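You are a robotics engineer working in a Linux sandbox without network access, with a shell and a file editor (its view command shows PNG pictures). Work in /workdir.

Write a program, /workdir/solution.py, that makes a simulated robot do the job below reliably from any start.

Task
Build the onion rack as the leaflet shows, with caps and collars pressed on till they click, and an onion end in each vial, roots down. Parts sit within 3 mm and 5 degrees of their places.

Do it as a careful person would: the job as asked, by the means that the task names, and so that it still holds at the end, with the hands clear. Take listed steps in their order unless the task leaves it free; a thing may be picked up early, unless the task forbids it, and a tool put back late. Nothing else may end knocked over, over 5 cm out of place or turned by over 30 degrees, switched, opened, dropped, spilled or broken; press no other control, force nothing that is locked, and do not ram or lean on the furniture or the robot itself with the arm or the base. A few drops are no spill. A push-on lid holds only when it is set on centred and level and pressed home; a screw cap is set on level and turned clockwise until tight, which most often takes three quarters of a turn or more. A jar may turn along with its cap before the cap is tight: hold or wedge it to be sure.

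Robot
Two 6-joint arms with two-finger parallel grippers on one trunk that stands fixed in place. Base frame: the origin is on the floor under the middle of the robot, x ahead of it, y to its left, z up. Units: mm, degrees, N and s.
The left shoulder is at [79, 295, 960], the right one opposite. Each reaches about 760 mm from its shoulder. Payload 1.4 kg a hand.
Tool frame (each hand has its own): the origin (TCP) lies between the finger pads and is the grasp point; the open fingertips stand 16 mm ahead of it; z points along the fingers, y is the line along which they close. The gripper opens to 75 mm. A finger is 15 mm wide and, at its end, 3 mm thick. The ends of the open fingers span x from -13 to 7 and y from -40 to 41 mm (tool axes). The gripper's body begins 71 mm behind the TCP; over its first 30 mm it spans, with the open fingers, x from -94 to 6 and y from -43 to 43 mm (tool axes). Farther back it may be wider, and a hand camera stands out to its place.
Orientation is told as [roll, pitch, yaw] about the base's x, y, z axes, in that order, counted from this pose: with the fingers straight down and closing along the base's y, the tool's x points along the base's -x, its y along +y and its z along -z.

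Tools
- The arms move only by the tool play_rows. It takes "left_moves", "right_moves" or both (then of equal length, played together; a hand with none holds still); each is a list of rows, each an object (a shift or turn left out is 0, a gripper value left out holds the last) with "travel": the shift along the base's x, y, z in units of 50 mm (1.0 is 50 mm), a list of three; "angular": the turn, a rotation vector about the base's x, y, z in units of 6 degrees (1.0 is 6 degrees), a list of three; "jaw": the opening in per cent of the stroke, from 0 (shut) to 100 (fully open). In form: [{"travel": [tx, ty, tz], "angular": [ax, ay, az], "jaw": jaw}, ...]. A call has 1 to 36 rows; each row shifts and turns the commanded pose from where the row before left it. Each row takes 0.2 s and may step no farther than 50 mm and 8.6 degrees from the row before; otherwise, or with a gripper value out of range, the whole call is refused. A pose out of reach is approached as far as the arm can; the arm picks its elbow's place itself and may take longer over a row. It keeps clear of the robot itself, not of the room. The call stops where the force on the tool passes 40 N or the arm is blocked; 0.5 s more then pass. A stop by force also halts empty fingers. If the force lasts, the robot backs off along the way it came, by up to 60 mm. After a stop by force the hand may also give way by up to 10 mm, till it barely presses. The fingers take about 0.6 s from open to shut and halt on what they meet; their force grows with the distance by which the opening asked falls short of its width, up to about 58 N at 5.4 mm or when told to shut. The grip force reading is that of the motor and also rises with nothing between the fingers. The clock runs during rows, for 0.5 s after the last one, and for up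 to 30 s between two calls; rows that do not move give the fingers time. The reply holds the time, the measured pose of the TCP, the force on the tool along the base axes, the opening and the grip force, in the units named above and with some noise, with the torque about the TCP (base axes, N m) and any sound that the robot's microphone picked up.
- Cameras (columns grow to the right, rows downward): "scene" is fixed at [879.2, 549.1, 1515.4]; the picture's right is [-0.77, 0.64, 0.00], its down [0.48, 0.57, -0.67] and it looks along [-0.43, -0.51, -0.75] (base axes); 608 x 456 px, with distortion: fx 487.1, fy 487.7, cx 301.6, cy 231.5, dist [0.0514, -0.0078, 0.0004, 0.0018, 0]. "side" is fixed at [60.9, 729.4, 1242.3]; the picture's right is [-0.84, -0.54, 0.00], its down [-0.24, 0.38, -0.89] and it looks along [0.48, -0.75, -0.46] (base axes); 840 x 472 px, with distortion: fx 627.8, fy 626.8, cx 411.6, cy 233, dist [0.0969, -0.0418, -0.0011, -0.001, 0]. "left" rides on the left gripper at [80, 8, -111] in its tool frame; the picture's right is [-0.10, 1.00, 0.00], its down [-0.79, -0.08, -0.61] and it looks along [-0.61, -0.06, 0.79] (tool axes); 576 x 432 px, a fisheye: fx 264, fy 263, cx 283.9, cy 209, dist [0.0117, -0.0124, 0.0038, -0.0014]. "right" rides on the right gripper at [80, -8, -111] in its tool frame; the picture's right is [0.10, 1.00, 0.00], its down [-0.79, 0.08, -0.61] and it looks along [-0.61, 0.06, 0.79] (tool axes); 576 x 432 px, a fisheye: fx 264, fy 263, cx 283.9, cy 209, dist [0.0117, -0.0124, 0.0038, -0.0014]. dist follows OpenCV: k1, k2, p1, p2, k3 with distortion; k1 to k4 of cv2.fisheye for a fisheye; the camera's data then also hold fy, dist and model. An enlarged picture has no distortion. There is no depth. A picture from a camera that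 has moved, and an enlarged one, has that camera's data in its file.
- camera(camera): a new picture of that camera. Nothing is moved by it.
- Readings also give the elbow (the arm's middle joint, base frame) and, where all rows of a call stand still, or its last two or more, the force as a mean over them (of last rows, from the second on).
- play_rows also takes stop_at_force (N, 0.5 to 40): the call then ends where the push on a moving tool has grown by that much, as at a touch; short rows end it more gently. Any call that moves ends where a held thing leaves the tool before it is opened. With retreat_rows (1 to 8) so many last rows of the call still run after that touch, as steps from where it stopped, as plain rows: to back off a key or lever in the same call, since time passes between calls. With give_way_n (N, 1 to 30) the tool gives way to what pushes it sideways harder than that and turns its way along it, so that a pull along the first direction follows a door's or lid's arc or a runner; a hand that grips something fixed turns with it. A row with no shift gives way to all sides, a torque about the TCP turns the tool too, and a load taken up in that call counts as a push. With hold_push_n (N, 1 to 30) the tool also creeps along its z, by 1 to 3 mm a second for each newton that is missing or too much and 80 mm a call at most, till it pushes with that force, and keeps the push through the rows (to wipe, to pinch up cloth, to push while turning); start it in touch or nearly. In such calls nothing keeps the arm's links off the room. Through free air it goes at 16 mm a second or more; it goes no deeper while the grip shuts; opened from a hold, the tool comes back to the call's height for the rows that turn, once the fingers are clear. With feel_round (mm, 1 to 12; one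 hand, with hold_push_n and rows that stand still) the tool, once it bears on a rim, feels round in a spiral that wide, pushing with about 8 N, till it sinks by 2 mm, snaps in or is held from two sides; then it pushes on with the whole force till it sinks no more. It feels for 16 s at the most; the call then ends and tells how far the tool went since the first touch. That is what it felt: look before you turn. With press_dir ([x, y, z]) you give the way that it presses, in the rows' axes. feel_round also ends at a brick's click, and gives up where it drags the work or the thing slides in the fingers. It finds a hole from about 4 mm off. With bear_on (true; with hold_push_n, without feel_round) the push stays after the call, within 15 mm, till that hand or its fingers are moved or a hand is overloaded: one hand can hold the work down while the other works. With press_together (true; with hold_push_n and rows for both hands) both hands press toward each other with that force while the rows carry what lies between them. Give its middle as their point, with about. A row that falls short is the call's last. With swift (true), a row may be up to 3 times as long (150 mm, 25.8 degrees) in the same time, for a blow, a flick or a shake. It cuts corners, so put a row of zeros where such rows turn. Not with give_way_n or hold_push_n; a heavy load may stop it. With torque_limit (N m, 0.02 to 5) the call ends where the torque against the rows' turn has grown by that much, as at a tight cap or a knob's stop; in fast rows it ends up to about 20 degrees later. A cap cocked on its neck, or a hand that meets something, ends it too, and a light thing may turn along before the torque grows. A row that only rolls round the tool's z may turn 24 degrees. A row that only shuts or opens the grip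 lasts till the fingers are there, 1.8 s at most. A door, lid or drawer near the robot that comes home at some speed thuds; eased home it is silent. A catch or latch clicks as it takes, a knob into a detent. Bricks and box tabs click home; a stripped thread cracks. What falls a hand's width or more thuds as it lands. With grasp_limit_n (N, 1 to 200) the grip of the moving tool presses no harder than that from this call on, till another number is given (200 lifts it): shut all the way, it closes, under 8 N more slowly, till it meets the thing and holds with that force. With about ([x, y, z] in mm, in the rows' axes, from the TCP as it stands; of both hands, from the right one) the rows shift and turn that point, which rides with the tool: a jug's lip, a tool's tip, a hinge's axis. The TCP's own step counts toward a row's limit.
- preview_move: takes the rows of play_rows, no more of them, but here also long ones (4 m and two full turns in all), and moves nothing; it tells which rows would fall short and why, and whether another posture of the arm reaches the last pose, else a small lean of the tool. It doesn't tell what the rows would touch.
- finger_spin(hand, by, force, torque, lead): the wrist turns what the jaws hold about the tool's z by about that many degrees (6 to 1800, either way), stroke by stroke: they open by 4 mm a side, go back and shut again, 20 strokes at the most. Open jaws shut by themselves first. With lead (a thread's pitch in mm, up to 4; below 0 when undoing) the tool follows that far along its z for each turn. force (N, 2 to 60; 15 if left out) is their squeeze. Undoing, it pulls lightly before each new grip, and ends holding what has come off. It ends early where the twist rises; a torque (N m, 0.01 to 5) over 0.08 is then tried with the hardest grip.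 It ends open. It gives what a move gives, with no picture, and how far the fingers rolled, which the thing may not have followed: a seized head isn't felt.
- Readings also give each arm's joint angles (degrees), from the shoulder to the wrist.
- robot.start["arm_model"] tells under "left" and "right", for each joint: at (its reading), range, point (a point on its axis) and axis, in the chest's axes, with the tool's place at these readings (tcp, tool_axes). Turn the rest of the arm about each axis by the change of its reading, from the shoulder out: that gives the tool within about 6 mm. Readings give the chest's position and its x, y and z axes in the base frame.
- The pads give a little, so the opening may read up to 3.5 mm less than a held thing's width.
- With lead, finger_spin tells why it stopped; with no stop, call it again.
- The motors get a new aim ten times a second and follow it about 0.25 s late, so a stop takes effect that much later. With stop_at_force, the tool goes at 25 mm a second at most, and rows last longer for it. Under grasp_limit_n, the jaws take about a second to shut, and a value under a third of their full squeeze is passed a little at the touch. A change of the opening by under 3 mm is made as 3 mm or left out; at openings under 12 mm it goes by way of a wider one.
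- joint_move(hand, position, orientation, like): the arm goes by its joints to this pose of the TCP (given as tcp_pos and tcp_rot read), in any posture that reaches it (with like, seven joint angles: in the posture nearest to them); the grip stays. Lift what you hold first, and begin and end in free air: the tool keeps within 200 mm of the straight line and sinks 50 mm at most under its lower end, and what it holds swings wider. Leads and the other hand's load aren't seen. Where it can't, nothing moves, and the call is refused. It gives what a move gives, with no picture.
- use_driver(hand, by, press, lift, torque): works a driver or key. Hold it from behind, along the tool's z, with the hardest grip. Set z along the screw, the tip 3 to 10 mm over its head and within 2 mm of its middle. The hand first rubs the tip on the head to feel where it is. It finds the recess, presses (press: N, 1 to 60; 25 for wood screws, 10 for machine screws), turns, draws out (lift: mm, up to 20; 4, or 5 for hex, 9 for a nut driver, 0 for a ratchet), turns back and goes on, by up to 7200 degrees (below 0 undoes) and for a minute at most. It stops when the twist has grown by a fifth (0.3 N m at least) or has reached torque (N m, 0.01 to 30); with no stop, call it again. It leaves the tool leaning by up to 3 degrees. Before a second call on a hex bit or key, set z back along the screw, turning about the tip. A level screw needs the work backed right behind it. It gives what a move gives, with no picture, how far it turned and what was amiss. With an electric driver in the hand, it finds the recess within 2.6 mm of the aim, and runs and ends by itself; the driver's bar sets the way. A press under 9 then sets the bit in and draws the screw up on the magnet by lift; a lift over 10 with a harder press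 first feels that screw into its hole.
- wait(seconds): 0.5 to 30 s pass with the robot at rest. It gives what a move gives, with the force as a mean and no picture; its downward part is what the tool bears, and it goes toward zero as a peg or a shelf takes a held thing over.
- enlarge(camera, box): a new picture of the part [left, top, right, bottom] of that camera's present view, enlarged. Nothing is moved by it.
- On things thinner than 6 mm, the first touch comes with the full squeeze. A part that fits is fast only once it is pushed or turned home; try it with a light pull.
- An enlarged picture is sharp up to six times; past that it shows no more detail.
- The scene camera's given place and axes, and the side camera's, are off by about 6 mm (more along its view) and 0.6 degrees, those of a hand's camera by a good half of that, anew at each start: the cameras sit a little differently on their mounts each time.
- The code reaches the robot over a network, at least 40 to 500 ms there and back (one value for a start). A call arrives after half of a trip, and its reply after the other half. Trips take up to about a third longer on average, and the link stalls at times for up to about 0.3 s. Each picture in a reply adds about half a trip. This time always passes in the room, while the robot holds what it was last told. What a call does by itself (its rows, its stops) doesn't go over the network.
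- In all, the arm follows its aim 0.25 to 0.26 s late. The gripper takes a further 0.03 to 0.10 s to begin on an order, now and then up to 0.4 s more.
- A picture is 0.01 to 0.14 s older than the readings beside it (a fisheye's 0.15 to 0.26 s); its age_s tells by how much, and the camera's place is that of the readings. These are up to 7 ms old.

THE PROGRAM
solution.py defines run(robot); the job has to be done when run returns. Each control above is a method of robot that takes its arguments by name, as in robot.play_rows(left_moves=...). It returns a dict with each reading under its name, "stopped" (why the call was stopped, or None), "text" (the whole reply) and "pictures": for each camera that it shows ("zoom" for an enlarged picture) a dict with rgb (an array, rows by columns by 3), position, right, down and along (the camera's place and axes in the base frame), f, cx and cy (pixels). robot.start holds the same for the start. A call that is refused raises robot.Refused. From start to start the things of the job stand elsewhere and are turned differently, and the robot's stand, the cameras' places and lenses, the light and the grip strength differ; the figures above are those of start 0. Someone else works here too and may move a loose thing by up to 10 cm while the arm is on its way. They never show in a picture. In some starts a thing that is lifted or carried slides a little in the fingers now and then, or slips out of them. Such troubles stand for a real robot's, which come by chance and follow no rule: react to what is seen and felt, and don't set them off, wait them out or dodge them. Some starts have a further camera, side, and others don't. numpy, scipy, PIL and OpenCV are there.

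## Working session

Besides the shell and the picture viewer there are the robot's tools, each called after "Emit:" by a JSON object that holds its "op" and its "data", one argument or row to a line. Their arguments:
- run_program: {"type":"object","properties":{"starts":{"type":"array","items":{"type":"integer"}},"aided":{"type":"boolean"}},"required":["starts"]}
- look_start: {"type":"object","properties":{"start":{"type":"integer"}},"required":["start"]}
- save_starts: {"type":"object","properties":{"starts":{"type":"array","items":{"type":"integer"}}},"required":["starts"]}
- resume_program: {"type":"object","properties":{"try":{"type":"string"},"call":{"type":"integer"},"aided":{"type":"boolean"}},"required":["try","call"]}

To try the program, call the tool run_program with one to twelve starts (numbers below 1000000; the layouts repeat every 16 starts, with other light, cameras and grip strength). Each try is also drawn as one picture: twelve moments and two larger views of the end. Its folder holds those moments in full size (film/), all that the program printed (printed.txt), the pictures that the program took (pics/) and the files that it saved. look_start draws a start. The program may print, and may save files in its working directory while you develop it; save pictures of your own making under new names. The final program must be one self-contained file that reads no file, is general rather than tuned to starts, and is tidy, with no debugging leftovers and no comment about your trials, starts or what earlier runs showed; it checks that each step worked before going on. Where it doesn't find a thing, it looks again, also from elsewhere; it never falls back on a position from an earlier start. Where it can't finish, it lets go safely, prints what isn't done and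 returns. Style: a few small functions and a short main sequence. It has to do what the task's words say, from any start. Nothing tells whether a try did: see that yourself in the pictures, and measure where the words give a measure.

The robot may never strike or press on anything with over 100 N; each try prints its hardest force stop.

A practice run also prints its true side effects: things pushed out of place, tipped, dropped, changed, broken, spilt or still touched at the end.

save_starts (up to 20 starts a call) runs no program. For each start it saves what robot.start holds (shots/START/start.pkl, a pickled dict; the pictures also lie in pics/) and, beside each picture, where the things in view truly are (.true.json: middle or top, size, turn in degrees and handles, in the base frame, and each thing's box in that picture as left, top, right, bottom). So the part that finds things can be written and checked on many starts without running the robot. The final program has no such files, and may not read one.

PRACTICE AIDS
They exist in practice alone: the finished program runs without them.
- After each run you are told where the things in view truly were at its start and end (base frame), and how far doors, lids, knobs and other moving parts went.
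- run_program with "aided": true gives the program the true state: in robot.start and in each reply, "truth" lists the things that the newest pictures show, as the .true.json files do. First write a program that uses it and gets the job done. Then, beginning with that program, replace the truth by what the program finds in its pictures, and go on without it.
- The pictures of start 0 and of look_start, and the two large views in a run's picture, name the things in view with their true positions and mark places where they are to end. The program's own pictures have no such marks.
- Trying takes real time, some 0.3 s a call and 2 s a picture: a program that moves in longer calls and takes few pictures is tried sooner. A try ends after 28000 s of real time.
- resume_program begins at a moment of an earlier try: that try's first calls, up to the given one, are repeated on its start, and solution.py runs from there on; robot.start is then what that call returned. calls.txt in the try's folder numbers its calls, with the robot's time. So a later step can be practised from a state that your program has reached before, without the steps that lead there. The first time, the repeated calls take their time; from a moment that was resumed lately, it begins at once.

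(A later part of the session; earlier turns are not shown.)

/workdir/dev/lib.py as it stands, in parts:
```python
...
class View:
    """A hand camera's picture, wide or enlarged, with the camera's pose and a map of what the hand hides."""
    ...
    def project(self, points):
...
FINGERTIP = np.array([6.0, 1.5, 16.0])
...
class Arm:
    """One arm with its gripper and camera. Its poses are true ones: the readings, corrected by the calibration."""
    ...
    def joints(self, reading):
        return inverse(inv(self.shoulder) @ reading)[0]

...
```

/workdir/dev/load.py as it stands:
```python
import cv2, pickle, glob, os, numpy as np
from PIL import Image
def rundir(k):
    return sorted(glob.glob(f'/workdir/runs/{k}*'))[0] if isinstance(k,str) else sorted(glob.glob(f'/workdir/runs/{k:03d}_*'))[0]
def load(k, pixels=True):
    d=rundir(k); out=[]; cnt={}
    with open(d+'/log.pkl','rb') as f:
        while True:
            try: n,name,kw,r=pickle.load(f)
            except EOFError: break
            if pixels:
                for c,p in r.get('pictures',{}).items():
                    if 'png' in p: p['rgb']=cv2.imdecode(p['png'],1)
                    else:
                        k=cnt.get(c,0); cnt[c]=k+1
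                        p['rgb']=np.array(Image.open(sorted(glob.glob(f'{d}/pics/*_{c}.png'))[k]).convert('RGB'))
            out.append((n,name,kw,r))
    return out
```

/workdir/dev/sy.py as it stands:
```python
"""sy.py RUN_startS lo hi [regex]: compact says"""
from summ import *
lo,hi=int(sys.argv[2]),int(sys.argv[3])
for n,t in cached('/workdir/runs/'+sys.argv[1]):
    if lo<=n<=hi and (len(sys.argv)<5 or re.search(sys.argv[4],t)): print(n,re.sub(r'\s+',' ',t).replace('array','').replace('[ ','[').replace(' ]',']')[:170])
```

Emit:
{"op": "run_program", "data": {
  "starts": [48,49,50,51,52,53,54,55,56,57,61,63],
  "aided": true
}}

```text
start 48: the program ran to its end; ended at 1122 s after 476 calls; force stops 0; side effects: on post0 is still touched; picture: runs/022_start48/film.png
truly, at the start (base frame, mm): slate base middle [530.0, -42.0, 754.0], turned -85.0 degrees; square post middle [412.0, 254.0, 780.0], turned -178.0 degrees; square post middle [413.0, -72.0, 780.0], turned -63.0 degrees; vial rail middle [686.0, 41.0, 758.0], turned -96.0 degrees; growing vial middle [402.0, 308.0, 784.0], turned -152.0 degrees; green onion end middle [566.0, -310.0, 759.0], turned -66.0 degrees; growing vial middle [415.0, 102.0, 784.0], turned -112.0 degrees; green onion end middle [583.0, -347.0, 759.0], turned -66.0 degrees; growing vial middle [594.0, 347.0, 784.0], turned -93.0 degrees; green onion end middle [600.0, -383.0, 759.0], turned -66.0 degrees; growing vial middle [523.0, 196.0, 784.0], turned 36.0 degrees; green onion end middle [616.0, -420.0, 759.0], turned -66.0 degrees; post cap middle [508.0, 300.0, 749.0], turned -124.0 degrees; post cap middle [772.0, 239.0, 749.0], turned -21.0 degrees; vial collar middle [419.0, -3.0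, 749.0], turned -123.0 degrees; vial collar middle [429.0, -215.0, 749.0], turned -176.0 degrees
truly, at the end (base frame, mm): slate base middle [530.0, -42.0, 754.0], turned -85.0 degrees; square post middle [241.0, 375.0, 1005.0], turned -91.0 degrees; square post middle [541.0, -173.0, 794.0], turned -85.0 degrees; vial rail middle [686.0, 41.0, 758.0], turned -96.0 degrees; growing vial middle [402.0, 308.0, 784.0], turned -152.0 degrees; green onion end middle [566.0, -310.0, 759.0], turned -66.0 degrees; growing vial middle [415.0, 102.0, 784.0], turned -112.0 degrees; green onion end middle [583.0, -347.0, 759.0], turned -66.0 degrees; growing vial middle [594.0, 347.0, 784.0], turned -93.0 degrees; green onion end middle [600.0, -383.0, 759.0], turned -66.0 degrees; growing vial middle [523.0, 196.0, 784.0], turned 36.0 degrees; green onion end middle [616.0, -420.0, 759.0], turned -66.0 degrees; post cap middle [508.0, 300.0, 749.0], turned -124.0 degrees; post cap middle [772.0, 239.0, 749.0], turned -21.0 degrees; vial collar middle [419.0, -3.0, 749.0], turned -123.0 degrees; vial collar middle [429.0, -215.0, 749.0], turned -176.0 degrees
Looking again: the post is not in the hand as it was gripped.
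Looking again: the post is not in the hand as it was gripped.
Looking again: the post cannot be put in as it now sits in the hand.
Looking again: there is no room to put the post down.
Looking again: there is no room to put the post down.
Looking again: there is no room to put the post down.
Looking again: there is no room to put the post down.
Looking again: there is no room to put the post down.
Looking again: there is no room to put the post down.
Looking again: there is no room to put the post down.
Looking again: there is no room to put the post down.
Not done, because not every post could be put in. Still to be put in: 1 x post, 1 x rail, 2 x cap, 4 x vial, 4 x collar, 4 x onion.

start 49: the program ran to its end; ended at 900 s after 453 calls; force stops 0; side effects: none; picture: runs/022_start49/film.png
truly, at the start (base frame, mm): slate base middle [424.0, -92.0, 754.0], turned -92.0 degrees; square post middle [339.0, 47.0, 780.0], turned 41.0 degrees; square post middle [731.0, 237.0, 780.0], turned -31.0 degrees; vial rail middle [573.0, -65.0, 758.0], turned -83.0 degrees; growing vial middle [282.0, 286.0, 784.0], turned 29.0 degrees; green onion end middle [451.0, -314.0, 759.0], turned -70.0 degrees; growing vial middle [375.0, 159.0, 784.0], turned -76.0 degrees; green onion end middle [465.0, -352.0, 759.0], turned -70.0 degrees; growing vial middle [310.0, 207.0, 784.0], turned -111.0 degrees; green onion end middle [479.0, -390.0, 759.0], turned -70.0 degrees; growing vial middle [465.0, 192.0, 784.0], turned -117.0 degrees; green onion end middle [492.0, -427.0, 759.0], turned -70.0 degrees; post cap middle [500.0, 96.0, 749.0], turned 82.0 degrees; post cap middle [592.0, 151.0, 749.0], turned -53.0 degrees; vial collar middle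 [476.0, -536.0, 749.0], turned 23.0 degrees; vial collar middle [603.0, -313.0, 749.0], turned -73.0 degrees
truly, at the end (base frame, mm): slate base middle [424.0, -92.0, 754.0], turned -92.0 degrees; square post middle [420.0, -225.0, 794.0], turned -2.0 degrees; square post middle [429.0, 39.0, 794.0], turned -2.0 degrees; vial rail middle [424.0, -93.0, 818.0], turned -92.0 degrees; growing vial middle [422.0, -177.0, 798.0], turned 18.0 degrees; green onion end middle [425.0, -9.0, 827.0], turned -96.0 degrees; growing vial middle [426.0, -64.0, 798.0], turned -95.0 degrees; green onion end middle [425.0, -64.0, 826.0], turned -110.0 degrees; growing vial middle [424.0, -121.0, 798.0], turned -159.0 degrees; green onion end middle [423.0, -120.0, 826.0], turned -116.0 degrees; growing vial middle [428.0, -9.0, 798.0], turned -151.0 degrees; green onion end middle [421.0, -178.0, 826.0], turned -1.0 degrees; post cap middle [429.0, 39.0, 833.0], turned 60.0 degrees; post cap middle [420.0, -225.0, 833.0], turned -105.0 degrees; vial collar middle [424.0, -121.0, 845.0], turned 141.0 degrees; vial collar middle [426.0, -64.0, 845.0], turned -35.0 degrees
The rack is built.

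start 50: the program ran to its end; ended at 1053 s after 500 calls; force stops 0; side effects: none; picture: runs/022_start50/film.png
truly, at the start (base frame, mm): slate base middle [457.0, -144.0, 754.0], turned 85.0 degrees; square post middle [415.0, 171.0, 780.0], turned -16.0 degrees; square post middle [657.0, 204.0, 780.0], turned 155.0 degrees; vial rail middle [574.0, -146.0, 758.0], turned -96.0 degrees; growing vial middle [377.0, 249.0, 784.0], turned 163.0 degrees; green onion end middle [553.0, -363.0, 759.0], turned -75.0 degrees; growing vial middle [486.0, 166.0, 784.0], turned -72.0 degrees; green onion end middle [564.0, -402.0, 759.0], turned -75.0 degrees; growing vial middle [525.0, 241.0, 784.0], turned -104.0 degrees; green onion end middle [574.0, -441.0, 759.0], turned -75.0 degrees; growing vial middle [399.0, 74.0, 784.0], turned -79.0 degrees; green onion end middle [584.0, -479.0, 759.0], turned -75.0 degrees; post cap middle [660.0, 130.0, 749.0], turned 124.0 degrees; post cap middle [556.0, 64.0, 749.0], turned -47.0 degrees; vial collar middle [335.0, -198.0, 749.0], turned -135.0 degrees; vial collar middle [307.0, -380.0, 749.0], turned 105.0 degrees
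truly, at the end (base frame, mm): slate base middle [457.0, -144.0, 754.0], turned 85.0 degrees; square post middle [469.0, -12.0, 794.0], turned -5.0 degrees; square post middle [445.0, -275.0, 794.0], turned 85.0 degrees; vial rail middle [457.0, -143.0, 818.0], turned -96.0 degrees; growing vial middle [449.0, -228.0, 798.0], turned 139.0 degrees; green onion end middle [465.0, -62.0, 826.0], turned -91.0 degrees; growing vial middle [459.0, -116.0, 798.0], turned -100.0 degrees; green onion end middle [452.0, -171.0, 827.0], turned -60.0 degrees; growing vial middle [465.0, -60.0, 798.0], turned -136.0 degrees; green onion end middle [411.0, -177.0, 774.0], turned -3.0 degrees; growing vial middle [454.0, -172.0, 798.0], turned -113.0 degrees; green onion end middle [450.0, -225.0, 827.0], turned -146.0 degrees; post cap middle [445.0, -275.0, 833.0], turned 68.0 degrees; post cap middle [469.0, -12.0, 833.0], turned -53.0 degrees; vial collar middle [465.0, -60.0, 845.0], turned -121.0 degrees; vial collar middle [454.0, -172.0, 845.0], turned 160.0 degrees
Looking again: the onion is not where it was seen.
The rack is built.

start 51: the program ran to its end; ended at 1053 s after 515 calls; force stops 0; side effects: none; picture: runs/022_start51/film.png
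truly, at the start (base frame, mm): slate base middle [483.0, -128.0, 754.0], turned -92.0 degrees; square post middle [401.0, -80.0, 780.0], turned 170.0 degrees; square post middle [651.0, 217.0, 780.0], turned 99.0 degrees; vial rail middle [611.0, -86.0, 758.0], turned 94.0 degrees; growing vial middle [351.0, 276.0, 784.0], turned -133.0 degrees; green onion end middle [588.0, -384.0, 759.0], turned -92.0 degrees; growing vial middle [355.0, 55.0, 784.0], turned -64.0 degrees; green onion end middle [587.0, -424.0, 759.0], turned -92.0 degrees; growing vial middle [390.0, 163.0, 784.0], turned 159.0 degrees; green onion end middle [586.0, -464.0, 759.0], turned -92.0 degrees; growing vial middle [452.0, 159.0, 784.0], turned 176.0 degrees; green onion end middle [585.0, -504.0, 759.0], turned -92.0 degrees; post cap middle [523.0, 117.0, 749.0], turned 87.0 degrees; post cap middle [707.0, 155.0, 749.0], turned 95.0 degrees; vial collar middle [473.0, -534.0, 749.0], turned -103.0 degrees; vial collar middle [461.0, -407.0, 749.0], turned -41.0 degrees
truly, at the end (base frame, mm): slate base middle [483.0, -128.0, 754.0], turned -92.0 degrees; square post middle [479.0, -259.0, 794.0], turned 178.0 degrees; square post middle [488.0, 5.0, 794.0], turned 88.0 degrees; vial rail middle [483.0, -127.0, 818.0], turned 88.0 degrees; growing vial middle [481.0, -212.0, 798.0], turned 172.0 degrees; green onion end middle [483.0, -157.0, 827.0], turned -136.0 degrees; growing vial middle [482.0, -156.0, 798.0], turned -97.0 degrees; green onion end middle [487.0, -100.0, 827.0], turned -156.0 degrees; growing vial middle [484.0, -100.0, 798.0], turned 144.0 degrees; green onion end middle [486.0, -44.0, 826.0], turned -147.0 degrees; growing vial middle [486.0, -43.0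, 798.0], turned 157.0 degrees; green onion end middle [480.0, -210.0, 827.0], turned -129.0 degrees; post cap middle [488.0, 5.0, 833.0], turned 96.0 degrees; post cap middle [479.0, -259.0, 833.0], turned 55.0 degrees; vial collar middle [482.0, -156.0, 845.0], turned -54.0 degrees; vial collar middle [486.0, -43.0, 845.0], turned 12.0 degrees
The rack is built.

start 52: the program ran to its end; ended at 846 s after 426 calls; force stops 0; side effects: none; picture: runs/022_start52/film.png
truly, at the start (base frame, mm): slate base middle [420.0, -120.0, 754.0], turned -88.0 degrees; square post middle [480.0, 180.0, 780.0], turned -178.0 degrees; square post middle [465.0, 245.0, 780.0], turned 133.0 degrees; vial rail middle [567.0, -196.0, 758.0], turned -80.0 degrees; growing vial middle [281.0, 253.0, 784.0], turned -83.0 degrees; green onion end middle [498.0, -406.0, 759.0], turned -82.0 degrees; growing vial middle [327.0, 195.0, 784.0], turned -31.0 degrees; green onion end middle [503.0, -446.0, 759.0], turned -82.0 degrees; growing vial middle [400.0, 199.0, 784.0], turned -60.0 degrees; green onion end middle [508.0, -486.0, 759.0], turned -82.0 degrees; growing vial middle [531.0, 29.0, 784.0], turned -163.0 degrees; green onion end middle [514.0, -525.0, 759.0], turned -82.0 degrees; post cap middle [501.0, 113.0, 749.0], turned 58.0 degrees; post cap middle [569.0, 177.0, 749.0], turned -16.0 degrees; vial collar middle [305.0, -256.0, 749.0], turned 63.0 degrees; vial collar middle [292.0, -347.0, 749.0], turned 12.0 degrees
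truly, at the end (base frame, mm): slate base middle [420.0, -120.0, 754.0], turned -88.0 degrees; square post middle [416.0, 12.0, 794.0], turned 92.0 degrees; square post middle [425.0, -252.0, 794.0], turned 92.0 degrees; vial rail middle [420.0, -120.0, 818.0], turned -88.0 degrees; growing vial middle [423.0, -204.0, 798.0], turned -123.0 degrees; green onion end middle [417.0, -38.0, 826.0], turned -101.0 degrees; growing vial middle [421.0, -148.0, 798.0], turned -64.0 degrees; green onion end middle [418.0, -94.0, 826.0], turned -114.0 degrees; growing vial middle [417.0, -36.0, 798.0], turned -96.0 degrees; green onion end middle [422.0, -148.0, 826.0], turned -112.0 degrees; growing vial middle [419.0, -92.0, 798.0], turned 180.0 degrees; green onion end middle [423.0, -205.0, 826.0], turned -118.0 degrees; post cap middle [425.0, -252.0, 833.0], turned 41.0 degrees; post cap middle [416.0, 12.0, 833.0], turned -43.0 degrees; vial collar middle [417.0, -36.0, 845.0], turned 84.0 degrees; vial collar middle [421.0, -148.0, 845.0], turned 61.0 degrees
The rack is built.

start 53: the program ran to its end; ended at 1435 s after 626 calls; force stops 0; side effects: none; picture: runs/022_start53/film.png
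truly, at the start (base frame, mm): slate base middle [553.0, -55.0, 754.0], turned -96.0 degrees; square post middle [365.0, 12.0, 780.0], turned -158.0 degrees; square post middle [401.0, 169.0, 780.0], turned -149.0 degrees; vial rail middle [669.0, -17.0, 758.0], turned -86.0 degrees; growing vial middle [433.0, 358.0, 784.0], turned -54.0 degrees; green onion end middle [588.0, -259.0, 759.0], turned -90.0 degrees; growing vial middle [457.0, 268.0, 784.0], turned -100.0 degrees; green onion end middle [588.0, -299.0, 759.0], turned -90.0 degrees; growing vial middle [530.0, 283.0, 784.0], turned -86.0 degrees; green onion end middle [588.0, -339.0, 759.0], turned -90.0 degrees; growing vial middle [624.0, 252.0, 784.0], turned 49.0 degrees; green onion end middle [588.0, -379.0, 759.0], turned -90.0 degrees; post cap middle [550.0, 173.0, 749.0], turned -147.0 degrees; post cap middle [616.0, 178.0, 749.0], turned -44.0 degrees; vial collar middle [443.0, -176.0, 749.0], turned -137.0 degrees; vial collar middle [629.0, -486.0, 749.0], turned -112.0 degrees
truly, at the end (base frame, mm): slate base middle [553.0, -55.0, 754.0], turned -96.0 degrees; square post middle [539.0, -186.0, 794.0], turned 174.0 degrees; square post middle [567.0, 76.0, 794.0], turned -96.0 degrees; vial rail middle [553.0, -55.0, 818.0], turned -96.0 degrees; growing vial middle [544.0, -138.0, 798.0], turned -45.0 degrees; green onion end middle [563.0, 30.0, 826.0], turned -73.0 degrees; growing vial middle [550.0, -83.0, 798.0], turned -129.0 degrees; green onion end middle [549.0, -83.0, 826.0], turned -92.0 degrees; growing vial middle [563.0, 29.0, 798.0], turned -122.0 degrees; green onion end middle [546.0, -140.0, 827.0], turned -148.0 degrees; growing vial middle [557.0,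 -27.0, 798.0], turned 20.0 degrees; green onion end middle [558.0, -26.0, 826.0], turned -84.0 degrees; post cap middle [567.0, 76.0, 833.0], turned -162.0 degrees; post cap middle [539.0, -186.0, 833.0], turned -90.0 degrees; vial collar middle [557.0, -27.0, 845.0], turned -115.0 degrees; vial collar middle [563.0, 29.0, 845.0], turned -10.0 degrees
Looking again: the cap does not go into its place.
Looking again: the cap is not where it was seen.
The rack is built.

start 54: the program ran to its end; ended at 778 s after 416 calls; force stops 0; side effects: none; picture: runs/022_start54/film.png
truly, at the start (base frame, mm): slate base middle [451.0, -42.0, 754.0], turned -83.0 degrees; square post middle [529.0, 159.0, 780.0], turned 46.0 degrees; square post middle [345.0, 71.0, 780.0], turned -121.0 degrees; vial rail middle [577.0, -88.0, 758.0], turned -96.0 degrees; growing vial middle [278.0, 288.0, 784.0], turned -142.0 degrees; green onion end middle [497.0, -314.0, 759.0], turned -84.0 degrees; growing vial middle [325.0, 212.0, 784.0], turned -78.0 degrees; green onion end middle [502.0, -354.0, 759.0], turned -84.0 degrees; growing vial middle [456.0, 304.0, 784.0], turned -88.0 degrees; green onion end middle [506.0, -394.0, 759.0], turned -84.0 degrees; growing vial middle [303.0, 133.0, 784.0], turned -45.0 degrees; green onion end middle [511.0, -433.0, 759.0], turned -84.0 degrees; post cap middle [453.0, 228.0, 749.0], turned -61.0 degrees; post cap middle [544.0, 226.0, 749.0], turned -143.0 degrees; vial collar middle [402.0, -246.0, 749.0], turned 5.0 degrees; vial collar middle [348.0, -58.0, 749.0], turned 44.0 degrees
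truly, at the end (base frame, mm): slate base middle [451.0, -42.0, 754.0], turned -83.0 degrees; square post middle [435.0, 88.0, 794.0], turned 97.0 degrees; square post middle [468.0, -174.0, 794.0], turned -173.0 degrees; vial rail middle [451.0, -43.0, 818.0], turned -83.0 degrees; growing vial middle [462.0, -126.0, 798.0], turned -176.0 degrees; green onion end middle [442.0, 41.0, 826.0], turned -76.0 degrees; growing vial middle [448.0, -15.0, 798.0], turned -94.0 degrees; green onion end middle [449.0, -16.0, 826.0], turned -97.0 degrees; growing vial middle [441.0, 41.0, 798.0], turned -124.0 degrees; green onion end middle [454.0, -73.0, 827.0], turned -108.0 degrees; growing vial middle [455.0, -71.0, 798.0], turned -84.0 degrees; green onion end middle [463.0, -125.0, 827.0], turned -111.0 degrees; post cap middle [468.0, -174.0, 833.0], turned -93.0 degrees; post cap middle [435.0, 88.0, 833.0], turned -155.0 degrees; vial collar middle [462.0, -126.0, 845.0], turned 41.0 degrees; vial collar middle [441.0, 41.0, 845.0], turned 73.0 degrees
The rack is built.

start 55: the program ran to its end; ended at 1215 s after 522 calls; force stops 0; side effects: none; picture: runs/022_start55/film.png
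truly, at the start (base frame, mm): slate base middle [459.0, 18.0, 754.0], turned -100.0 degrees; square post middle [303.0, 427.0, 780.0], turned 152.0 degrees; square post middle [408.0, 214.0, 780.0], turned -46.0 degrees; vial rail middle [589.0, 1.0, 758.0], turned -83.0 degrees; growing vial middle [350.0, 266.0, 784.0], turned -59.0 degrees; green onion end middle [538.0, -209.0, 759.0], turned -90.0 degrees; growing vial middle [427.0, 294.0, 784.0], turned -64.0 degrees; green onion end middle [538.0, -249.0, 759.0], turned -90.0 degrees; growing vial middle [489.0, 414.0, 784.0], turned -113.0 degrees; green onion end middle [538.0, -289.0, 759.0], turned -90.0 degrees; growing vial middle [636.0, 208.0, 784.0], turned 46.0 degrees; green onion end middle [538.0, -329.0, 759.0], turned -90.0 degrees; post cap middle [554.0, 214.0, 749.0], turned 92.0 degrees; post cap middle [705.0, 283.0, 749.0], turned 160.0 degrees; vial collar middle [387.0, -403.0, 749.0], turned -17.0 degrees; vial collar middle [366.0, -263.0, 749.0], turned -101.0 degrees
truly, at the end (base frame, mm): slate base middle [459.0, 18.0, 754.0], turned -100.0 degrees; square post middle [436.0, -112.0, 794.0], turned 170.0 degrees; square post middle [481.0, 148.0, 794.0], turned -10.0 degrees; vial rail middle [458.0, 17.0, 818.0], turned -100.0 degrees; growing vial middle [463.0, 46.0, 798.0], turned -97.0 degrees; green onion end middle [474.0, 100.0, 826.0], turned -122.0 degrees; growing vial middle [472.0, 101.0, 798.0], turned -106.0 degrees; green onion end middle [464.0, 47.0, 826.0], turned -74.0 degrees; growing vial middle [453.0, -10.0, 798.0], turned -174.0 degrees; green onion end middle [444.0, -65.0, 826.0], turned -88.0 degrees; growing vial middle [444.0, -65.0,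 798.0], turned 5.0 degrees; green onion end middle [451.0, -10.0, 827.0], turned -89.0 degrees; post cap middle [481.0, 148.0, 833.0], turned 59.0 degrees; post cap middle [436.0, -112.0, 833.0], turned 111.0 degrees; vial collar middle [444.0, -65.0, 845.0], turned 23.0 degrees; vial collar middle [453.0, -10.0, 845.0], turned -59.0 degrees
Looking again: the cap is not where it was seen.
Looking again: the onion slipped out of the fingers.
The rack is built.

start 56: the program ran to its end; ended at 1101 s after 492 calls; force stops 0; side effects: none; picture: runs/022_start56/film.png
truly, at the start (base frame, mm): slate base middle [515.0, -61.0, 754.0], turned -89.0 degrees; square post middle [428.0, 24.0, 780.0], turned -13.0 degrees; square post middle [401.0, 107.0, 780.0], turned -15.0 degrees; vial rail middle [617.0, -98.0, 758.0], turned -91.0 degrees; growing vial middle [351.0, 302.0, 784.0], turned 76.0 degrees; green onion end middle [580.0, -302.0, 759.0], turned -90.0 degrees; growing vial middle [339.0, 146.0, 784.0], turned -111.0 degrees; green onion end middle [581.0, -342.0, 759.0], turned -90.0 degrees; growing vial middle [555.0, 261.0, 784.0], turned 97.0 degrees; green onion end middle [581.0, -382.0, 759.0], turned -90.0 degrees; growing vial middle [438.0, 207.0, 784.0], turned 148.0 degrees; green onion end middle [582.0, -422.0, 759.0], turned -90.0 degrees; post cap middle [531.0, 169.0, 749.0], turned -61.0 degrees; post cap middle [592.0, 107.0, 749.0], turned 100.0 degrees; vial collar middle [428.0, -108.0, 749.0], turned 73.0 degrees; vial collar middle [423.0, -204.0, 749.0], turned 104.0 degrees
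truly, at the end (base frame, mm): slate base middle [515.0, -61.0, 754.0], turned -89.0 degrees; square post middle [517.0, -193.0, 794.0], turned -89.0 degrees; square post middle [513.0, 71.0, 794.0], turned 1.0 degrees; vial rail middle [515.0, -61.0, 818.0], turned -89.0 degrees; growing vial middle [516.0, -146.0, 798.0], turned 50.0 degrees; green onion end middle [519.0, -146.0, 827.0], turned -149.0 degrees; growing vial middle [515.0, -90.0, 798.0], turned -136.0 degrees; green onion end middle [513.0, 21.0, 826.0], turned -61.0 degrees; growing vial middle [514.0, 23.0, 798.0], turned 68.0 degrees; green onion end middle [516.0, -92.0, 827.0], turned -145.0 degrees; growing vial middle [515.0, -34.0, 798.0], turned 118.0 degrees; green onion end middle [516.0, -33.0, 826.0], turned -138.0 degrees; post cap middle [513.0, 71.0, 833.0], turned -90.0 degrees; post cap middle [517.0, -193.0, 833.0], turned 102.0 degrees; vial collar middle [514.0, 23.0, 845.0], turned 104.0 degrees; vial collar middle [516.0, -146.0, 845.0], turned 116.0 degrees
The rack is built.

start 57: the program ran to its end; ended at 808 s after 413 calls; force stops 0; side effects: none; picture: runs/022_start57/film.png
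truly, at the start (base frame, mm): slate base middle [410.0, 12.0, 754.0], turned -89.0 degrees; square post middle [782.0, 214.0, 780.0], turned 64.0 degrees; square post middle [545.0, 229.0, 780.0], turned -36.0 degrees; vial rail middle [565.0, 34.0, 758.0], turned -87.0 degrees; growing vial middle [287.0, 384.0, 784.0], turned -91.0 degrees; green onion end middle [459.0, -205.0, 759.0], turned -72.0 degrees; growing vial middle [301.0, 250.0, 784.0], turned 63.0 degrees; green onion end middle [472.0, -243.0, 759.0], turned -72.0 degrees; growing vial middle [436.0, 373.0, 784.0], turned -23.0 degrees; green onion end middle [485.0, -281.0, 759.0], turned -72.0 degrees; growing vial middle [415.0, 297.0, 784.0], turned -151.0 degrees; green onion end middle [497.0, -319.0, 759.0], turned -72.0 degrees; post cap middle [496.0, 178.0, 749.0], turned -68.0 degrees; post cap middle [638.0, 257.0, 749.0], turned -152.0 degrees; vial collar middle [528.0, -407.0, 749.0], turned 177.0 degrees; vial collar middle [312.0, 81.0, 749.0], turned -81.0 degrees
truly, at the end (base frame, mm): slate base middle [410.0, 12.0, 754.0], turned -89.0 degrees; square post middle [413.0, -120.0, 794.0], turned 1.0 degrees; square post middle [408.0, 144.0, 794.0], turned 1.0 degrees; vial rail middle [410.0, 11.0, 818.0], turned -89.0 degrees; growing vial middle [412.0, -72.0, 798.0], turned -145.0 degrees; green onion end middle [409.0, 98.0, 826.0], turned -41.0 degrees; growing vial middle [411.0, -16.0, 798.0], turned 52.0 degrees; green onion end middle [410.0, 39.0, 826.0], turned -85.0 degrees; growing vial middle [410.0, 40.0, 798.0], turned -71.0 degrees; green onion end middle [409.0, -16.0, 827.0], turned -105.0 degrees; growing vial middle [409.0, 96.0, 798.0], turned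 167.0 degrees; green onion end middle [412.0, -71.0, 827.0], turned -16.0 degrees; post cap middle [408.0, 144.0, 833.0], turned -77.0 degrees; post cap middle [413.0, -120.0, 833.0], turned 170.0 degrees; vial collar middle [412.0, -72.0, 845.0], turned -141.0 degrees; vial collar middle [411.0, -16.0, 845.0], turned -123.0 degrees
The rack is built.

start 61: the program ran to its end; ended at 1228 s after 563 calls; force stops 0; side effects: none; picture: runs/022_start61/film.png
truly, at the start (base frame, mm): slate base middle [513.0, -101.0, 754.0], turned 78.0 degrees; square post middle [570.0, 195.0, 780.0], turned -35.0 degrees; square post middle [674.0, 234.0, 780.0], turned 151.0 degrees; vial rail middle [671.0, -71.0, 758.0], turned -90.0 degrees; growing vial middle [395.0, 319.0, 784.0], turned -87.0 degrees; green onion end middle [552.0, -335.0, 759.0], turned -96.0 degrees; growing vial middle [497.0, 116.0, 784.0], turned -60.0 degrees; green onion end middle [548.0, -375.0, 759.0], turned -96.0 degrees; growing vial middle [481.0, 268.0, 784.0], turned -176.0 degrees; green onion end middle [544.0, -414.0, 759.0], turned -96.0 degrees; growing vial middle [500.0, 208.0, 784.0], turned 67.0 degrees; green onion end middle [539.0, -454.0, 759.0], turned -96.0 degrees; post cap middle [650.0, 168.0, 749.0], turned -51.0 degrees; post cap middle [634.0, 115.0, 749.0], turned 92.0 degrees; vial collar middle [426.0, -461.0, 749.0], turned -14.0 degrees; vial collar middle [392.0, -235.0, 749.0], turned 102.0 degrees
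truly, at the end (base frame, mm): slate base middle [513.0, -101.0, 754.0], turned 78.0 degrees; square post middle [541.0, 29.0, 794.0], turned -12.0 degrees; square post middle [486.0, -229.0, 794.0], turned 168.0 degrees; vial rail middle [514.0, -100.0, 818.0], turned -102.0 degrees; growing vial middle [495.0, -182.0, 798.0], turned -88.0 degrees; green onion end middle [497.0, -184.0, 826.0], turned -126.0 degrees; growing vial middle [532.0, -18.0, 798.0], turned -68.0 degrees; green onion end middle [534.0, -19.0, 827.0], turned -170.0 degrees; growing vial middle [508.0, -128.0, 798.0], turned 143.0 degrees; green onion end middle [510.0, -130.0, 827.0], turned -149.0 degrees; growing vial middle [520.0, -73.0, 798.0], turned 45.0 degrees; green onion end middle [521.0, -75.0, 827.0], turned -147.0 degrees; post cap middle [486.0, -229.0, 833.0], turned -64.0 degrees; post cap middle [541.0, 29.0, 833.0], turned 78.0 degrees; vial collar middle [495.0, -182.0, 845.0], turned 30.0 degrees; vial collar middle [520.0, -73.0, 845.0], turned 133.0 degrees
Looking again: the rail slipped out of the fingers.
Looking again: the onion slipped out of the fingers.
The rack is built.

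start 63: the program ran to its end; ended at 1171 s after 542 calls; force stops 0; side effects: none; picture: runs/022_start63/film.png
truly, at the start (base frame, mm): slate base middle [449.0, -111.0, 754.0], turned 77.0 degrees; square post middle [351.0, 92.0, 780.0], turned 55.0 degrees; square post middle [615.0, 199.0, 780.0], turned 76.0 degrees; vial rail middle [625.0, -96.0, 758.0], turned -92.0 degrees; growing vial middle [360.0, 248.0, 784.0], turned 162.0 degrees; green onion end middle [540.0, -391.0, 759.0], turned -79.0 degrees; growing vial middle [394.0, 183.0, 784.0], turned -104.0 degrees; green onion end middle [548.0, -430.0, 759.0], turned -79.0 degrees; growing vial middle [517.0, 233.0, 784.0], turned -60.0 degrees; green onion end middle [556.0, -470.0, 759.0], turned -79.0 degrees; growing vial middle [464.0, 146.0, 784.0], turned -70.0 degrees; green onion end middle [565.0, -509.0, 759.0], turned -79.0 degrees; post cap middle [630.0, 108.0, 749.0], turned 34.0 degrees; post cap middle [560.0, 70.0, 749.0], turned 113.0 degrees; vial collar middle [419.0, -535.0, 749.0], turned 55.0 degrees; vial collar middle [364.0, -369.0, 749.0], turned -68.0 degrees
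truly, at the end (base frame, mm): slate base middle [449.0, -111.0, 754.0], turned 77.0 degrees; square post middle [419.0, -240.0, 794.0], turned -13.0 degrees; square post middle [478.0, 18.0, 794.0], turned 77.0 degrees; vial rail middle [448.0, -111.0, 818.0], turned -103.0 degrees; growing vial middle [430.0, -193.0, 798.0], turned 141.0 degrees; green onion end middle [466.0, -31.0, 826.0], turned -88.0 degrees; growing vial middle [442.0, -139.0, 798.0], turned -141.0 degrees; green onion end middle [454.0, -82.0, 827.0], turned -48.0 degrees; growing vial middle [455.0, -84.0, 798.0], turned -78.0 degrees; green onion end middle [440.0, -139.0, 827.0], turned -109.0 degrees; growing vial middle [467.0, -29.0, 798.0], turned -99.0 degrees; green onion end middle [430.0, -195.0, 827.0], turned -149.0 degrees; post cap middle [419.0, -240.0, 833.0], turned -8.0 degrees; post cap middle [478.0, 18.0, 833.0], turned 90.0 degrees; vial collar middle [430.0, -193.0, 845.0], turned 101.0 degrees; vial collar middle [455.0, -84.0, 845.0], turned -17.0 degrees
Looking again: the cap is not where it was seen.
Looking again: the onion slipped out of the fingers.
Looking again: the right arm was stopped on its way.
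Looking again: no loose onion is to be seen.
Looking again: no loose onion is to be seen.
The rack is built.
```

```bash
cd /workdir && rm -rf old/src_e && cp -r src old/src_e; cd dev; export OMP_NUM_THREADS=1 OPENBLAS_NUM_THREADS=1; python3 summ.py 022 | cut -c1-240
```

```text
== start48
64 post l p15>15 pk.77 g25 !75:the_post_is_not_in_the_hand_as_it_ s.32/.32(2,-13,-0;9) down(2,-16,0;0)
125 post l p15>15 pk.83 g10 !135:the_post_is_not_in_the_hand_as_it_ s.22/.22(-9,-2,-4;7) down(1,-16,0;0)
185 post l p36>36 pk.86 g10 s.57/.82(-4,-17,-0;22) E!16.1 s.53/.81(-7,-17,3;25) E!12.8 s.49/.80(-9,-17,-2;28) E!13.6 s.46/.89(-10,-16,2;32) !224:the_post_cannot_be_put_in_as_it_no s.58/.81(-4,-18,-6;31) !265:there_is_no_room_to_put_the_post
== start49
47 post r p12>12 pk.82 g25 s.81/.93(1,0,-2;8) E!14.3 s.83/.94(1,0,-2;8) E S ok.77
140 cap l p42>42 pk.80 g22 s.90/.60(1,-2,-2;2) E!11.6 s.89/.64(2,-3,-3;2) E!11.7 s.92/.65(0,-0,-1;0) E P
302 collar r p9>9 pk.79 g32 s.69/.71(-2,110,-23;0) E!6.5 s.71/.74(-3,108,-24;0) E P
333 collar r p36>36 pk.77 g32 s.80/.66(0,-1,-1;8) E!6.9 s.80/.65(0,-1,-1;9) E P
== start50
255 collar r p15>15 pk.80 g33 s.72/.81() E!6.2 s.73/.80() E P
366 onion l p-18>72 !369:the_onion_is_not_where_it_was_seen
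422 onion r p0>90 pk.91 g9 s.83/.47(-13,8,2;2) E!94.6 s.77/.42(-12,9,3;8) E S !ok.92
== start51
94 rail r p27>27 pk.92 g27 s.83/.85(-0,0,0;1) E!18.1 s.83/.82(1,0,0;1) E S ok.88
271 collar r p18>18 pk.78 g32 s.72/.80(1,0,-0;9) E!7.1 s.72/.76(2,-1,-1;10) E!7.4 s.70/.71(0,-0,-0;10) E P
== start52
234 collar r p12>12 pk.77 g32 s.71/.71() E!6.1 s.68/.75() E!7.1 s.71/.71() E P
== start53
131 cap l p54>54 pk.87 g22 s.99/.59(-4,3,0;0) E!8.6 s.91/.57(-2,2,0;0) E!8.1 s.93/.62(-3,2,1;0) E!8.3 s.97/.65(-2,0,0;0) E!8.7 !175:the_cap_does_not_go_into_its_place down(-2,-1,0;0)
213 cap r p18>18 !216:the_cap_is_not_where_it_was_seen
258 cap r p18>18 pk.87 g22 s.87/.74(-0,-2,-0;2) E!9.4 s.92/.66(-0,-1,0;2) E P
432 collar r p42>42 pk.80 g32 s.83/.70(1,1,-1;8) E!8.3 s.81/.69(1,0,-1;9) E!8.1 s.84/.69(0,-0,-1;8) E P
== start54
129 cap r p42>42 pk.84 g22 s.93/.66(6,1,-3;2) E!12.6 s.89/.67(1,0,-1;1) E P
== start55
107 cap l p18>18 !111:the_cap_is_not_where_it_was_seen
162 cap l p39>39 pk.80 g22 s.90/.63(-1,3,0;1) E!9.4 s.90/.64(-0,2,0;1) E P
335 collar r p36>36 pk.75 g32 s.76/.75(-22,-116,-25;0) E!7.8 s.78/.72(-25,-115,-30;0) E P
388 onion r p3>93 pk.86 g10 !397:stopped_in_row_6_(right_hand):_the !397:the_onion_slipped_out_of_the_finge
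== start56
170 vial l p21>21 pk.88 g30 s.65/.63(-1,-1,-14;9) E S!12.5 s.68/.70(-1,1,-8;13) E S ok.95
== start57
293 collar r p21>21 pk.73 g32 s.71/.71(-0,-115,-22;0) E!8.3 s.71/.73(-0,-116,-25;0) E P
== start61
85 rail r p36>36 pk.87 g27 !95:stopped_in_row_4_(right_hand):_the !95:the_rail_slipped_out_of_the_finger
228 vial l p39>39 pk.84 g30 s.76/.70(-0,3,0;7) E!68.0 s.73/.70(0,4,-0;8) E S ok.86
400 onion r* p21>21 !409:stopped_in_row_7_(right_hand):_the !409:the_onion_slipped_out_of_the_finge
== start63
128 cap l p45>45 !132:the_cap_is_not_where_it_was_seen
370 onion r p-3>87 pk.71 g9 s.62/.48(3,-2,-1;0) E S !389:the_onion_slipped_out_of_the_finge !390:stopped_in_row_10_(right_hand):_th !390:the_right_arm_was_stopped_on_its_w
459 onion l p-18>72 pk.86 g10 s.76/.65(-2,1,-1;1) E S ok.80 !482:no_loose_onion_is_to_be_seen !511:no_loose_onion_is_to_be_seen
```

```bash
cd /workdir/dev; export OMP_NUM_THREADS=1 OPENBLAS_NUM_THREADS=1; python3 sy.py 022_start48 0 230 | cut -c1-250; python3 fits.py 022_start48:66-68,75,133-135,194,195 4 0.6
```

```text
22 CAL left zero [-0.4 -0.1 -0.4 0. 0.8 -3.7] offset [0.5 -2.8 0. -0.1 -0.8 -0.7] foot [0. -0. 0.2 0. 0. -0.] shares [0.99, 0.96, 0.92, 0.84, 0.92, 0.96, 0.98, 0.97, 0.95, 0
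44 CAL right zero [0. -0.1 -0.3 -0.7 -0.6 1.] offset [-2.3 0.7 -0.5 0.1 -1. 0.1] foot [-8.1 -6.3 0.1 -0. 0. -0.8] shares [0.96, 0.9, 0.81, 0.95, 0.95, 0.84, 0.94, 0.95, 0.89
44 STOCK 12s base [526.2 -55.3 754.] [] rack 1 rail[683, 25] post[412, 243] post[409, -83] cap[510, 287] cap[773, 222] collar[415, -14] collar[423, -225] collar[398, -140] c
44 PLAN post right final [409 -83 779] -> [535 -186 754] cost 0.1 pitch 15>15 hold [-1.8 0. 55.8] t=92 cpu 0
52  picked: moved [-1.6 -0.7 0.7] share 0.86 gap 25.0 load [0.9 0. -1.8] true (([0.6, 0.7, -0.9]), 1)
54  sight load 0.80 [-0.8 -0. 0.1 0.3 -0.6 -0.6] rack 0.98 [-0.9 0.8 -0.2] tilt 9 true (([-0.3, 0.3, 0.1]), 8)
56  sight load 0.81 [0.1 -0.2 -0.1 0.3 0.1 0.4] rack 0.94 [-0.2 -0.6 0.4] tilt 8 true (([0.2, 0.2, 0.2]), 8)
59  enter True h -0.0 [0. 0.4 -0.1 0.1 0.2 -0.2] F [-0.4, -0.6, 2.6] gap 25.0 clicks 0 true (([-0.5, -0.5, -0.]), 1)
60  sink True h -0.0 [0. 0.5 -0.1 0.1 0.2 -0.2] F [0.0, -1.0, 2.4] gap 25.0 clicks 0 true (([-0.5, -0.5, -0.]), 1)
64  CHECK post 0.82 [-0.4 0. 1.3 -0.3 -0.8 0.3] true (([-0.5, 0.5, -0.]), 0) calls 1 ok
64 PLAN post left final [412 243 779] -> [517 77 754] cost 1.9 pitch 15>15 hold [0. 1.8 55.8] t=52 cpu 0
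73  picked: moved [-0. -0. 2.4] share 0.77 gap 25.0 load [-5.1 0. -11.9] true (([-11.8, 1.1, -1.9]), 5)
75 TROUBLE the post is not in the hand as it was gripped
75  sight load 0.32 [0. 0. 0. 0. -0. 0.] rack 0.32 [0. 0. -0.] tilt 9 true (([2.5, -13.1, -0.4]), 9)
116 STOCK 9s base [528.6 -57. 754.] [0.85, 0.87, 0.87, 0.85] rack 2 rail[683, 25] cap[509, 287] cap[774, 222] collar[398, -141] collar[416, -14] collar[423, -226] collar[387,
125  set down post load 0.33 [0. -0. -0. -0. 0. -0.] true (([2.2, -16.2, 0.]), 0)
125 PLAN post left final [420 180 780] -> [519 74 754] cost 1.1 pitch 15>15 hold [0. 1.8 55.8] t=293 cpu 0
133  picked: moved [-0.7 -13.7 1.4] share 0.83 gap 10.6 load [5.8 0. 17.1] true (([2.1, -15.2, -5.]), 1)
135 TROUBLE the post is not in the hand as it was gripped
135  sight load 0.22 [-0. 0. 0. 0. 0. 0.] rack 0.22 [0. 0. 0.] tilt 9 true (([-9.4, -2.5, -4.3]), 7)
176 STOCK 8s base [528.6 -57.3 754.] [0.86, 0.87, 0.85, 0.81] rack 2 rail[683, 25] cap[509, 287] cap[773, 222] collar[398, -141] collar[415, -13] collar[423, -225] collar[387
185  set down post load 0.33 [0. 0. 0. 0. 0. 0.] true (([1.1, -16.3, 0.]), 0)
185 PLAN post left final [465 240 780] -> [519 74 754] cost 1.8 pitch 36>36 hold [0. 4.1 54.7] t=427 cpu 0
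193  picked: moved [-3.7 -13.5 1.2] share 0.86 gap 10.2 load [30.2 0. -2.7] true (([-0.3, -15.5, 12.]), 57)
195  sight load 0.53 [4.3 2.2 -23.4 3.5 21.6 1.] rack 0.92 [-4. 3.9 0.] tilt 18 true (([-1.9, -16.5, 2.2]), 43)
197  sight load 0.57 [-1.9 -0.4 2.7 0.2 -0.3 -0.4] rack 0.82 [-0.3 0. 0.2] tilt 8 true (([-3.8, -16.8, -0.2]), 22)
200  enter False h 16.1 [7.6 -4.7 15.5 -1.2 -1.8 0.2] F [-2.0, 2.2, 5.4] gap 10.2 clicks 0 true (([1.2, -20.5, 17.]), 29)
204  sight load 0.55 [-1.5 -0.2 0.7 0.1 1.2 -0.] rack 0.90 [0.4 1. 0.9] tilt 7 true (([-8.3, -16.8, -0.6]), 26)
206  sight load 0.53 [2.6 -0.1 0.4 0. -0.3 -0.1] rack 0.81 [-0.5 -0.7 -0.4] tilt 8 true (([-7.2, -17.1, 2.7]), 25)
209  enter False h 12.8 [6. -3.5 12.3 -1. -1.5 0.3] F [-2.9, 2.7, 6.0] gap 10.2 clicks 0 true (([-3.8, -19.5, 16.]), 32)
213  sight load 0.49 [-0.7 -0.5 0.2 0.3 0. -0.3] rack 0.88 [0.2 -0.1 0.3] tilt 8 true (([-9.9, -17.6, -1.]), 28)
215  sight load 0.49 [-1.1 0.1 -0.5 0. -0.6 0.2] rack 0.80 [-0.2 0.4 -0.4] tilt 9 true (([-9.4, -17.4, -2.]), 28)
218  enter False h 13.6 [7.4 2.1 13.2 0.1 -1.5 0.5] F [-1.9, 0.2, 5.7] gap 10.2 clicks 0 true (([-3.7, -15.5, 16.]), 35)
222  sight load 0.46 [0.9 -0.2 -1.6 0.1 -0.3 -0.3] rack 0.89 [0.1 -0.2 0.6] tilt 8 true (([-9.6, -16.4, 2.5]), 32)
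224 TROUBLE the post cannot be put in as it now sits in the hand
224  sight load 0.58 [-2.2 1.4 -19.8 0.2 18.2 1.1] rack 0.81 [-0.6 -0.1 -0.9] tilt 14 true (([-3.6, -17.6, -6.4]), 31)
```

View /tmp/m1.png

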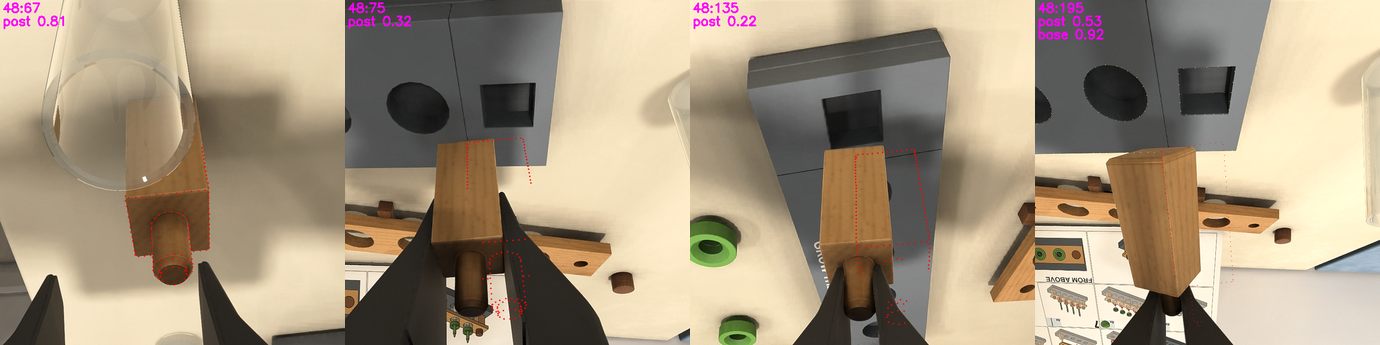

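```bash
cd /workdir/dev; export OMP_NUM_THREADS=1 OPENBLAS_NUM_THREADS=1; cat load.py; cat > t38.py <<'EOF'
"""mount corrections of all runs"""
import sys,glob,pickle,numpy as np,cv2
from lib import *
np.set_printoptions(precision=1, suppress=True, linewidth=200)
def first(d,upto=50):
    out=[]
    with open(d+'/log.pkl','rb') as f:
        while True:
            try: l=pickle.load(f)
            except Exception: break
            out.append(l)
            if l[0]>upto: break
    return out
def pics(r):
    for p in r['pictures'].values(): p['rgb']=cv2.imdecode(p['png'],1)
    return r
class R: pass
if __name__=='__main__':
  for d in sorted(sum((glob.glob('/workdir/runs/%s*'%k) for k in sys.argv[1:]),[])):
    L=first(d); r=R(); r.start=pics(L[0][3]); o=[]
    for n,name,kw,_ in L:
        if name=='note' and kw.get('what')=='cal':
            a=Arm(r,kw['side']); o.append('%s %s'%(kw['side'][0],(kw['mount']-a.given_mount)[:3,3]))
    print(d[-11:],*o,[n for n,name,kw,_ in L if name=='enlarge'][:4])
EOF
python3 t38.py 017 019 022; ls ../runs/022_start48/pics | head -8
```

```text
import cv2, pickle, glob, os, numpy as np
from PIL import Image
def rundir(k):
    return sorted(glob.glob(f'/workdir/runs/{k}*'))[0] if isinstance(k,str) else sorted(glob.glob(f'/workdir/runs/{k:03d}_*'))[0]
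def load(k, pixels=True):
    d=rundir(k); out=[]; cnt={}
    with open(d+'/log.pkl','rb') as f:
        while True:
            try: n,name,kw,r=pickle.load(f)
            except EOFError: break
            if pixels:
                for c,p in r.get('pictures',{}).items():
                    if 'png' in p: p['rgb']=cv2.imdecode(p['png'],1)
                    else:
                        k=cnt.get(c,0); cnt[c]=k+1
                        p['rgb']=np.array(Image.open(sorted(glob.glob(f'{d}/pics/*_{c}.png'))[k]).convert('RGB'))
            out.append((n,name,kw,r))
    return out
017_start32 l [-5.7  1.5 -1.5] r [2.1 0.  0.3] [3, 23, 42, 44]
017_start33 l [ 3.   0.4 -0.5] r [-1.7 -3.4 -0.7] [3, 23, 26, 29]
017_start34 l [ 1.5 -1.3  0. ] r [-1.3  3.6  0.7] [3, 6, 9, 25]
017_start35 l [-3.7 -1.7  7.1] r [-2.   0.6  6.3] [3, 6, 9, 25]
017_start36 l [ 1.1 -1.8  0.3] r [ 1.4 -1.4 -2.6] [3, 23, 43, 45]
017_start37 l [-4.8  3.   5.2] r [-1.1  2.2  2.5] [3, 6, 9, 12]
017_start38 l [-2.3  1.6  2.9] r [-3.1 -0.7 -0.7] [3, 23, 42, 44]
017_start39 l [-6.4  0.5 11.1] r [-1.6  0.   2.8] [3, 6, 24, 27]
019_start40 l [-1.4  0.4  0.3] r [1.7 1.8 4.2] [3, 25, 47, 49]
019_start41 l [-0.8 -2.6 10.3] r [-1.7  1.1 -2.1] [3, 25, 28, 48]
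019_start42 l [-2.2 -2.   6.6] r [ 2.  -3.  -3.3] [3, 6, 9, 27]
019_start43 l [ 4.7  2.7 -0.6] r [-1.8  1.4  2.6] [3, 25, 46, 48]
019_start44 l [ 0.9  0.8 -0.8] r [  3.2  -1.3 -11.8] [3, 25, 46, 48]
019_start45 l [-1.2 -0.9  1.9] r [1.  1.2 3. ] [3, 25, 28, 48]
019_start46 l [-3.9 -2.   4.2] r [-0.5 -3.5 -3.3] [3, 6, 9, 27]
019_start47 l [1.4 0.6 2.2] r [ 5.2 -0.3 -4. ] [3, 25, 46, 48]
022_start48 l [ 1.6 -9.4 -1.3] r [ 1.8  2.  -2.5] [3, 25, 46, 48]
022_start49 l [ 1.7 -1.9 -4.6] r [1.5 1.9 6. ] [3, 25, 28, 31]
022_start50 l [-2.6 -1.8 -0.7] r [1.3 0.8 0.1] [3, 6, 9, 27]
022_start51 l [0.7 0.7 3.4] [3, 6, 9, 12]
022_start52 l [ 4.7 -2.1 -6.6] r [ 3.   2.1 -1.7] [3, 25, 47, 49]
022_start53 l [1.2 1.5 1.5] r [ 1.8 -1.4 -0.8] [3, 6, 9, 12]
022_start54 l [ 1.1 -1.5  6.6] r [-6.6  0.9  3.8] [3, 6, 26, 47]
022_start55 l [-3.7  0.1  1.6] r [-0.3 -3.2  1.1] [3, 25, 28, 31]
022_start56 l [-0.6 -1.5  6.9] r [ 2.  -0.8  1.5] [3, 25, 47, 49]
022_start57 l [ 0.2 -1.7  2.4] r [ 4.1 -0.6  1.1] [3, 25, 47, 49]
022_start61 l [ 1.  -1.3  2.2] r [-4.2  2.2  3.8] [3, 25, 47, 49]
022_start63 l [-1.2 -0.8  4.8] r [-3.  -1.2  9.1] [3, 25, 46, 48]
000_left.json
000_left.png
000_right.json
000_right.png
000_scene.json
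000_scene.png
000_side.json
000_side.png
```

```bash
cd /workdir/dev; export OMP_NUM_THREADS=1 OPENBLAS_NUM_THREADS=1; cat > t39.py <<'EOF'
"""collects all calibration-phase zooms and wide views for fingertip work"""
import sys,glob,pickle
from t38 import *
out=[]
for d in sorted(sum((glob.glob('/workdir/runs/%s*'%k) for k in ('017','019','022')),[])):
    L=first(d,70); start=L[0][3]; cur=start; end=[n for n,name,kw,_ in L if name=='note' and kw.get('what')=='stock'][0]
    mounts={kw['side']:kw['mount'] for n,name,kw,_ in L if name=='note' and kw.get('what')=='cal'}
    for n,name,kw,r in L:
        if name=='play_rows': cur=r
        if name=='enlarge' and n<=end:
            out.append(dict(key=d[-2:]+kw['camera'][0]+str(n),side=kw['camera'],start=start,cur={k:v for k,v in cur.items() if k not in('truth','pictures')},pic=r['pictures']['zoom'],mount=mounts[kw['camera']],box=kw['box']))
pickle.dump(out,open('tips.pkl','wb')); print(len(out))
EOF
python3 t39.py; cat > t40.py <<'EOF'
import sys,pickle
from t38 import *
T=pickle.load(open('tips.pkl','rb'))
def setup(t):
    r=R(); r.start=pics(t['start']); a=Arm(r,t['side']); a.reply=t['cur']; a.q=a.joints(a.reading)
    p=dict(t['pic']); p['rgb']=cv2.imdecode(p['png'],1); v=View(p); v.pose=a.given_mount
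    tips=np.array([(FINGERTIP + [0, a.gap / 2, 0]) * [1, side, 1] for side in (-1, 1)])
    return a,v,tips
if __name__=='__main__':
    ims=[]
    for t in T:
        if t['key'] in sys.argv[1:]:
            a,v,tips=setup(t); im=v.rgb[...,::-1].copy()
            for u in v.project(tips): cv2.circle(im,tuple(u.astype(int).tolist()),4,(0,255,0),1)
            v.pose=t['mount']
            for u in v.project(tips): cv2.circle(im,tuple(u.astype(int).tolist()),4,(0,0,255),1)
            cv2.putText(im,t['key'],(5,25),0,.8,(255,0,255),2); print(t['key'],im.shape,v.focal,t['box'],a.gap)
            ims.append(cv2.resize(im,(460,460),interpolation=cv2.INTER_AREA))
    while len(ims)%3: ims.append(ims[0]*0)
    cv2.imwrite('/tmp/m1.png',np.vstack([np.hstack(ims[i:i+3]) for i in range(0,len(ims),3)]))
EOF
python3 t40.py 48l3 44r25 41l3 53l3 53l6 51l6
```

```text
100
41l3 (576, 576, 3) [721.5 721.5] [192, 83, 378, 270] 74.9
44r25 (576, 576, 3) [717.1 717.1] [189, 83, 376, 270] 75.0
48l3 (576, 576, 3) [722.4 722.4] [191, 84, 377, 271] 74.9
51l6 (576, 576, 3) [715.8 715.8] [188, 82, 375, 269] 75.0
53l3 (576, 576, 3) [716.2 716.2] [190, 82, 377, 270] 75.0
53l6 (576, 576, 3) [716.2 716.2] [190, 82, 377, 270] 75.0
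```

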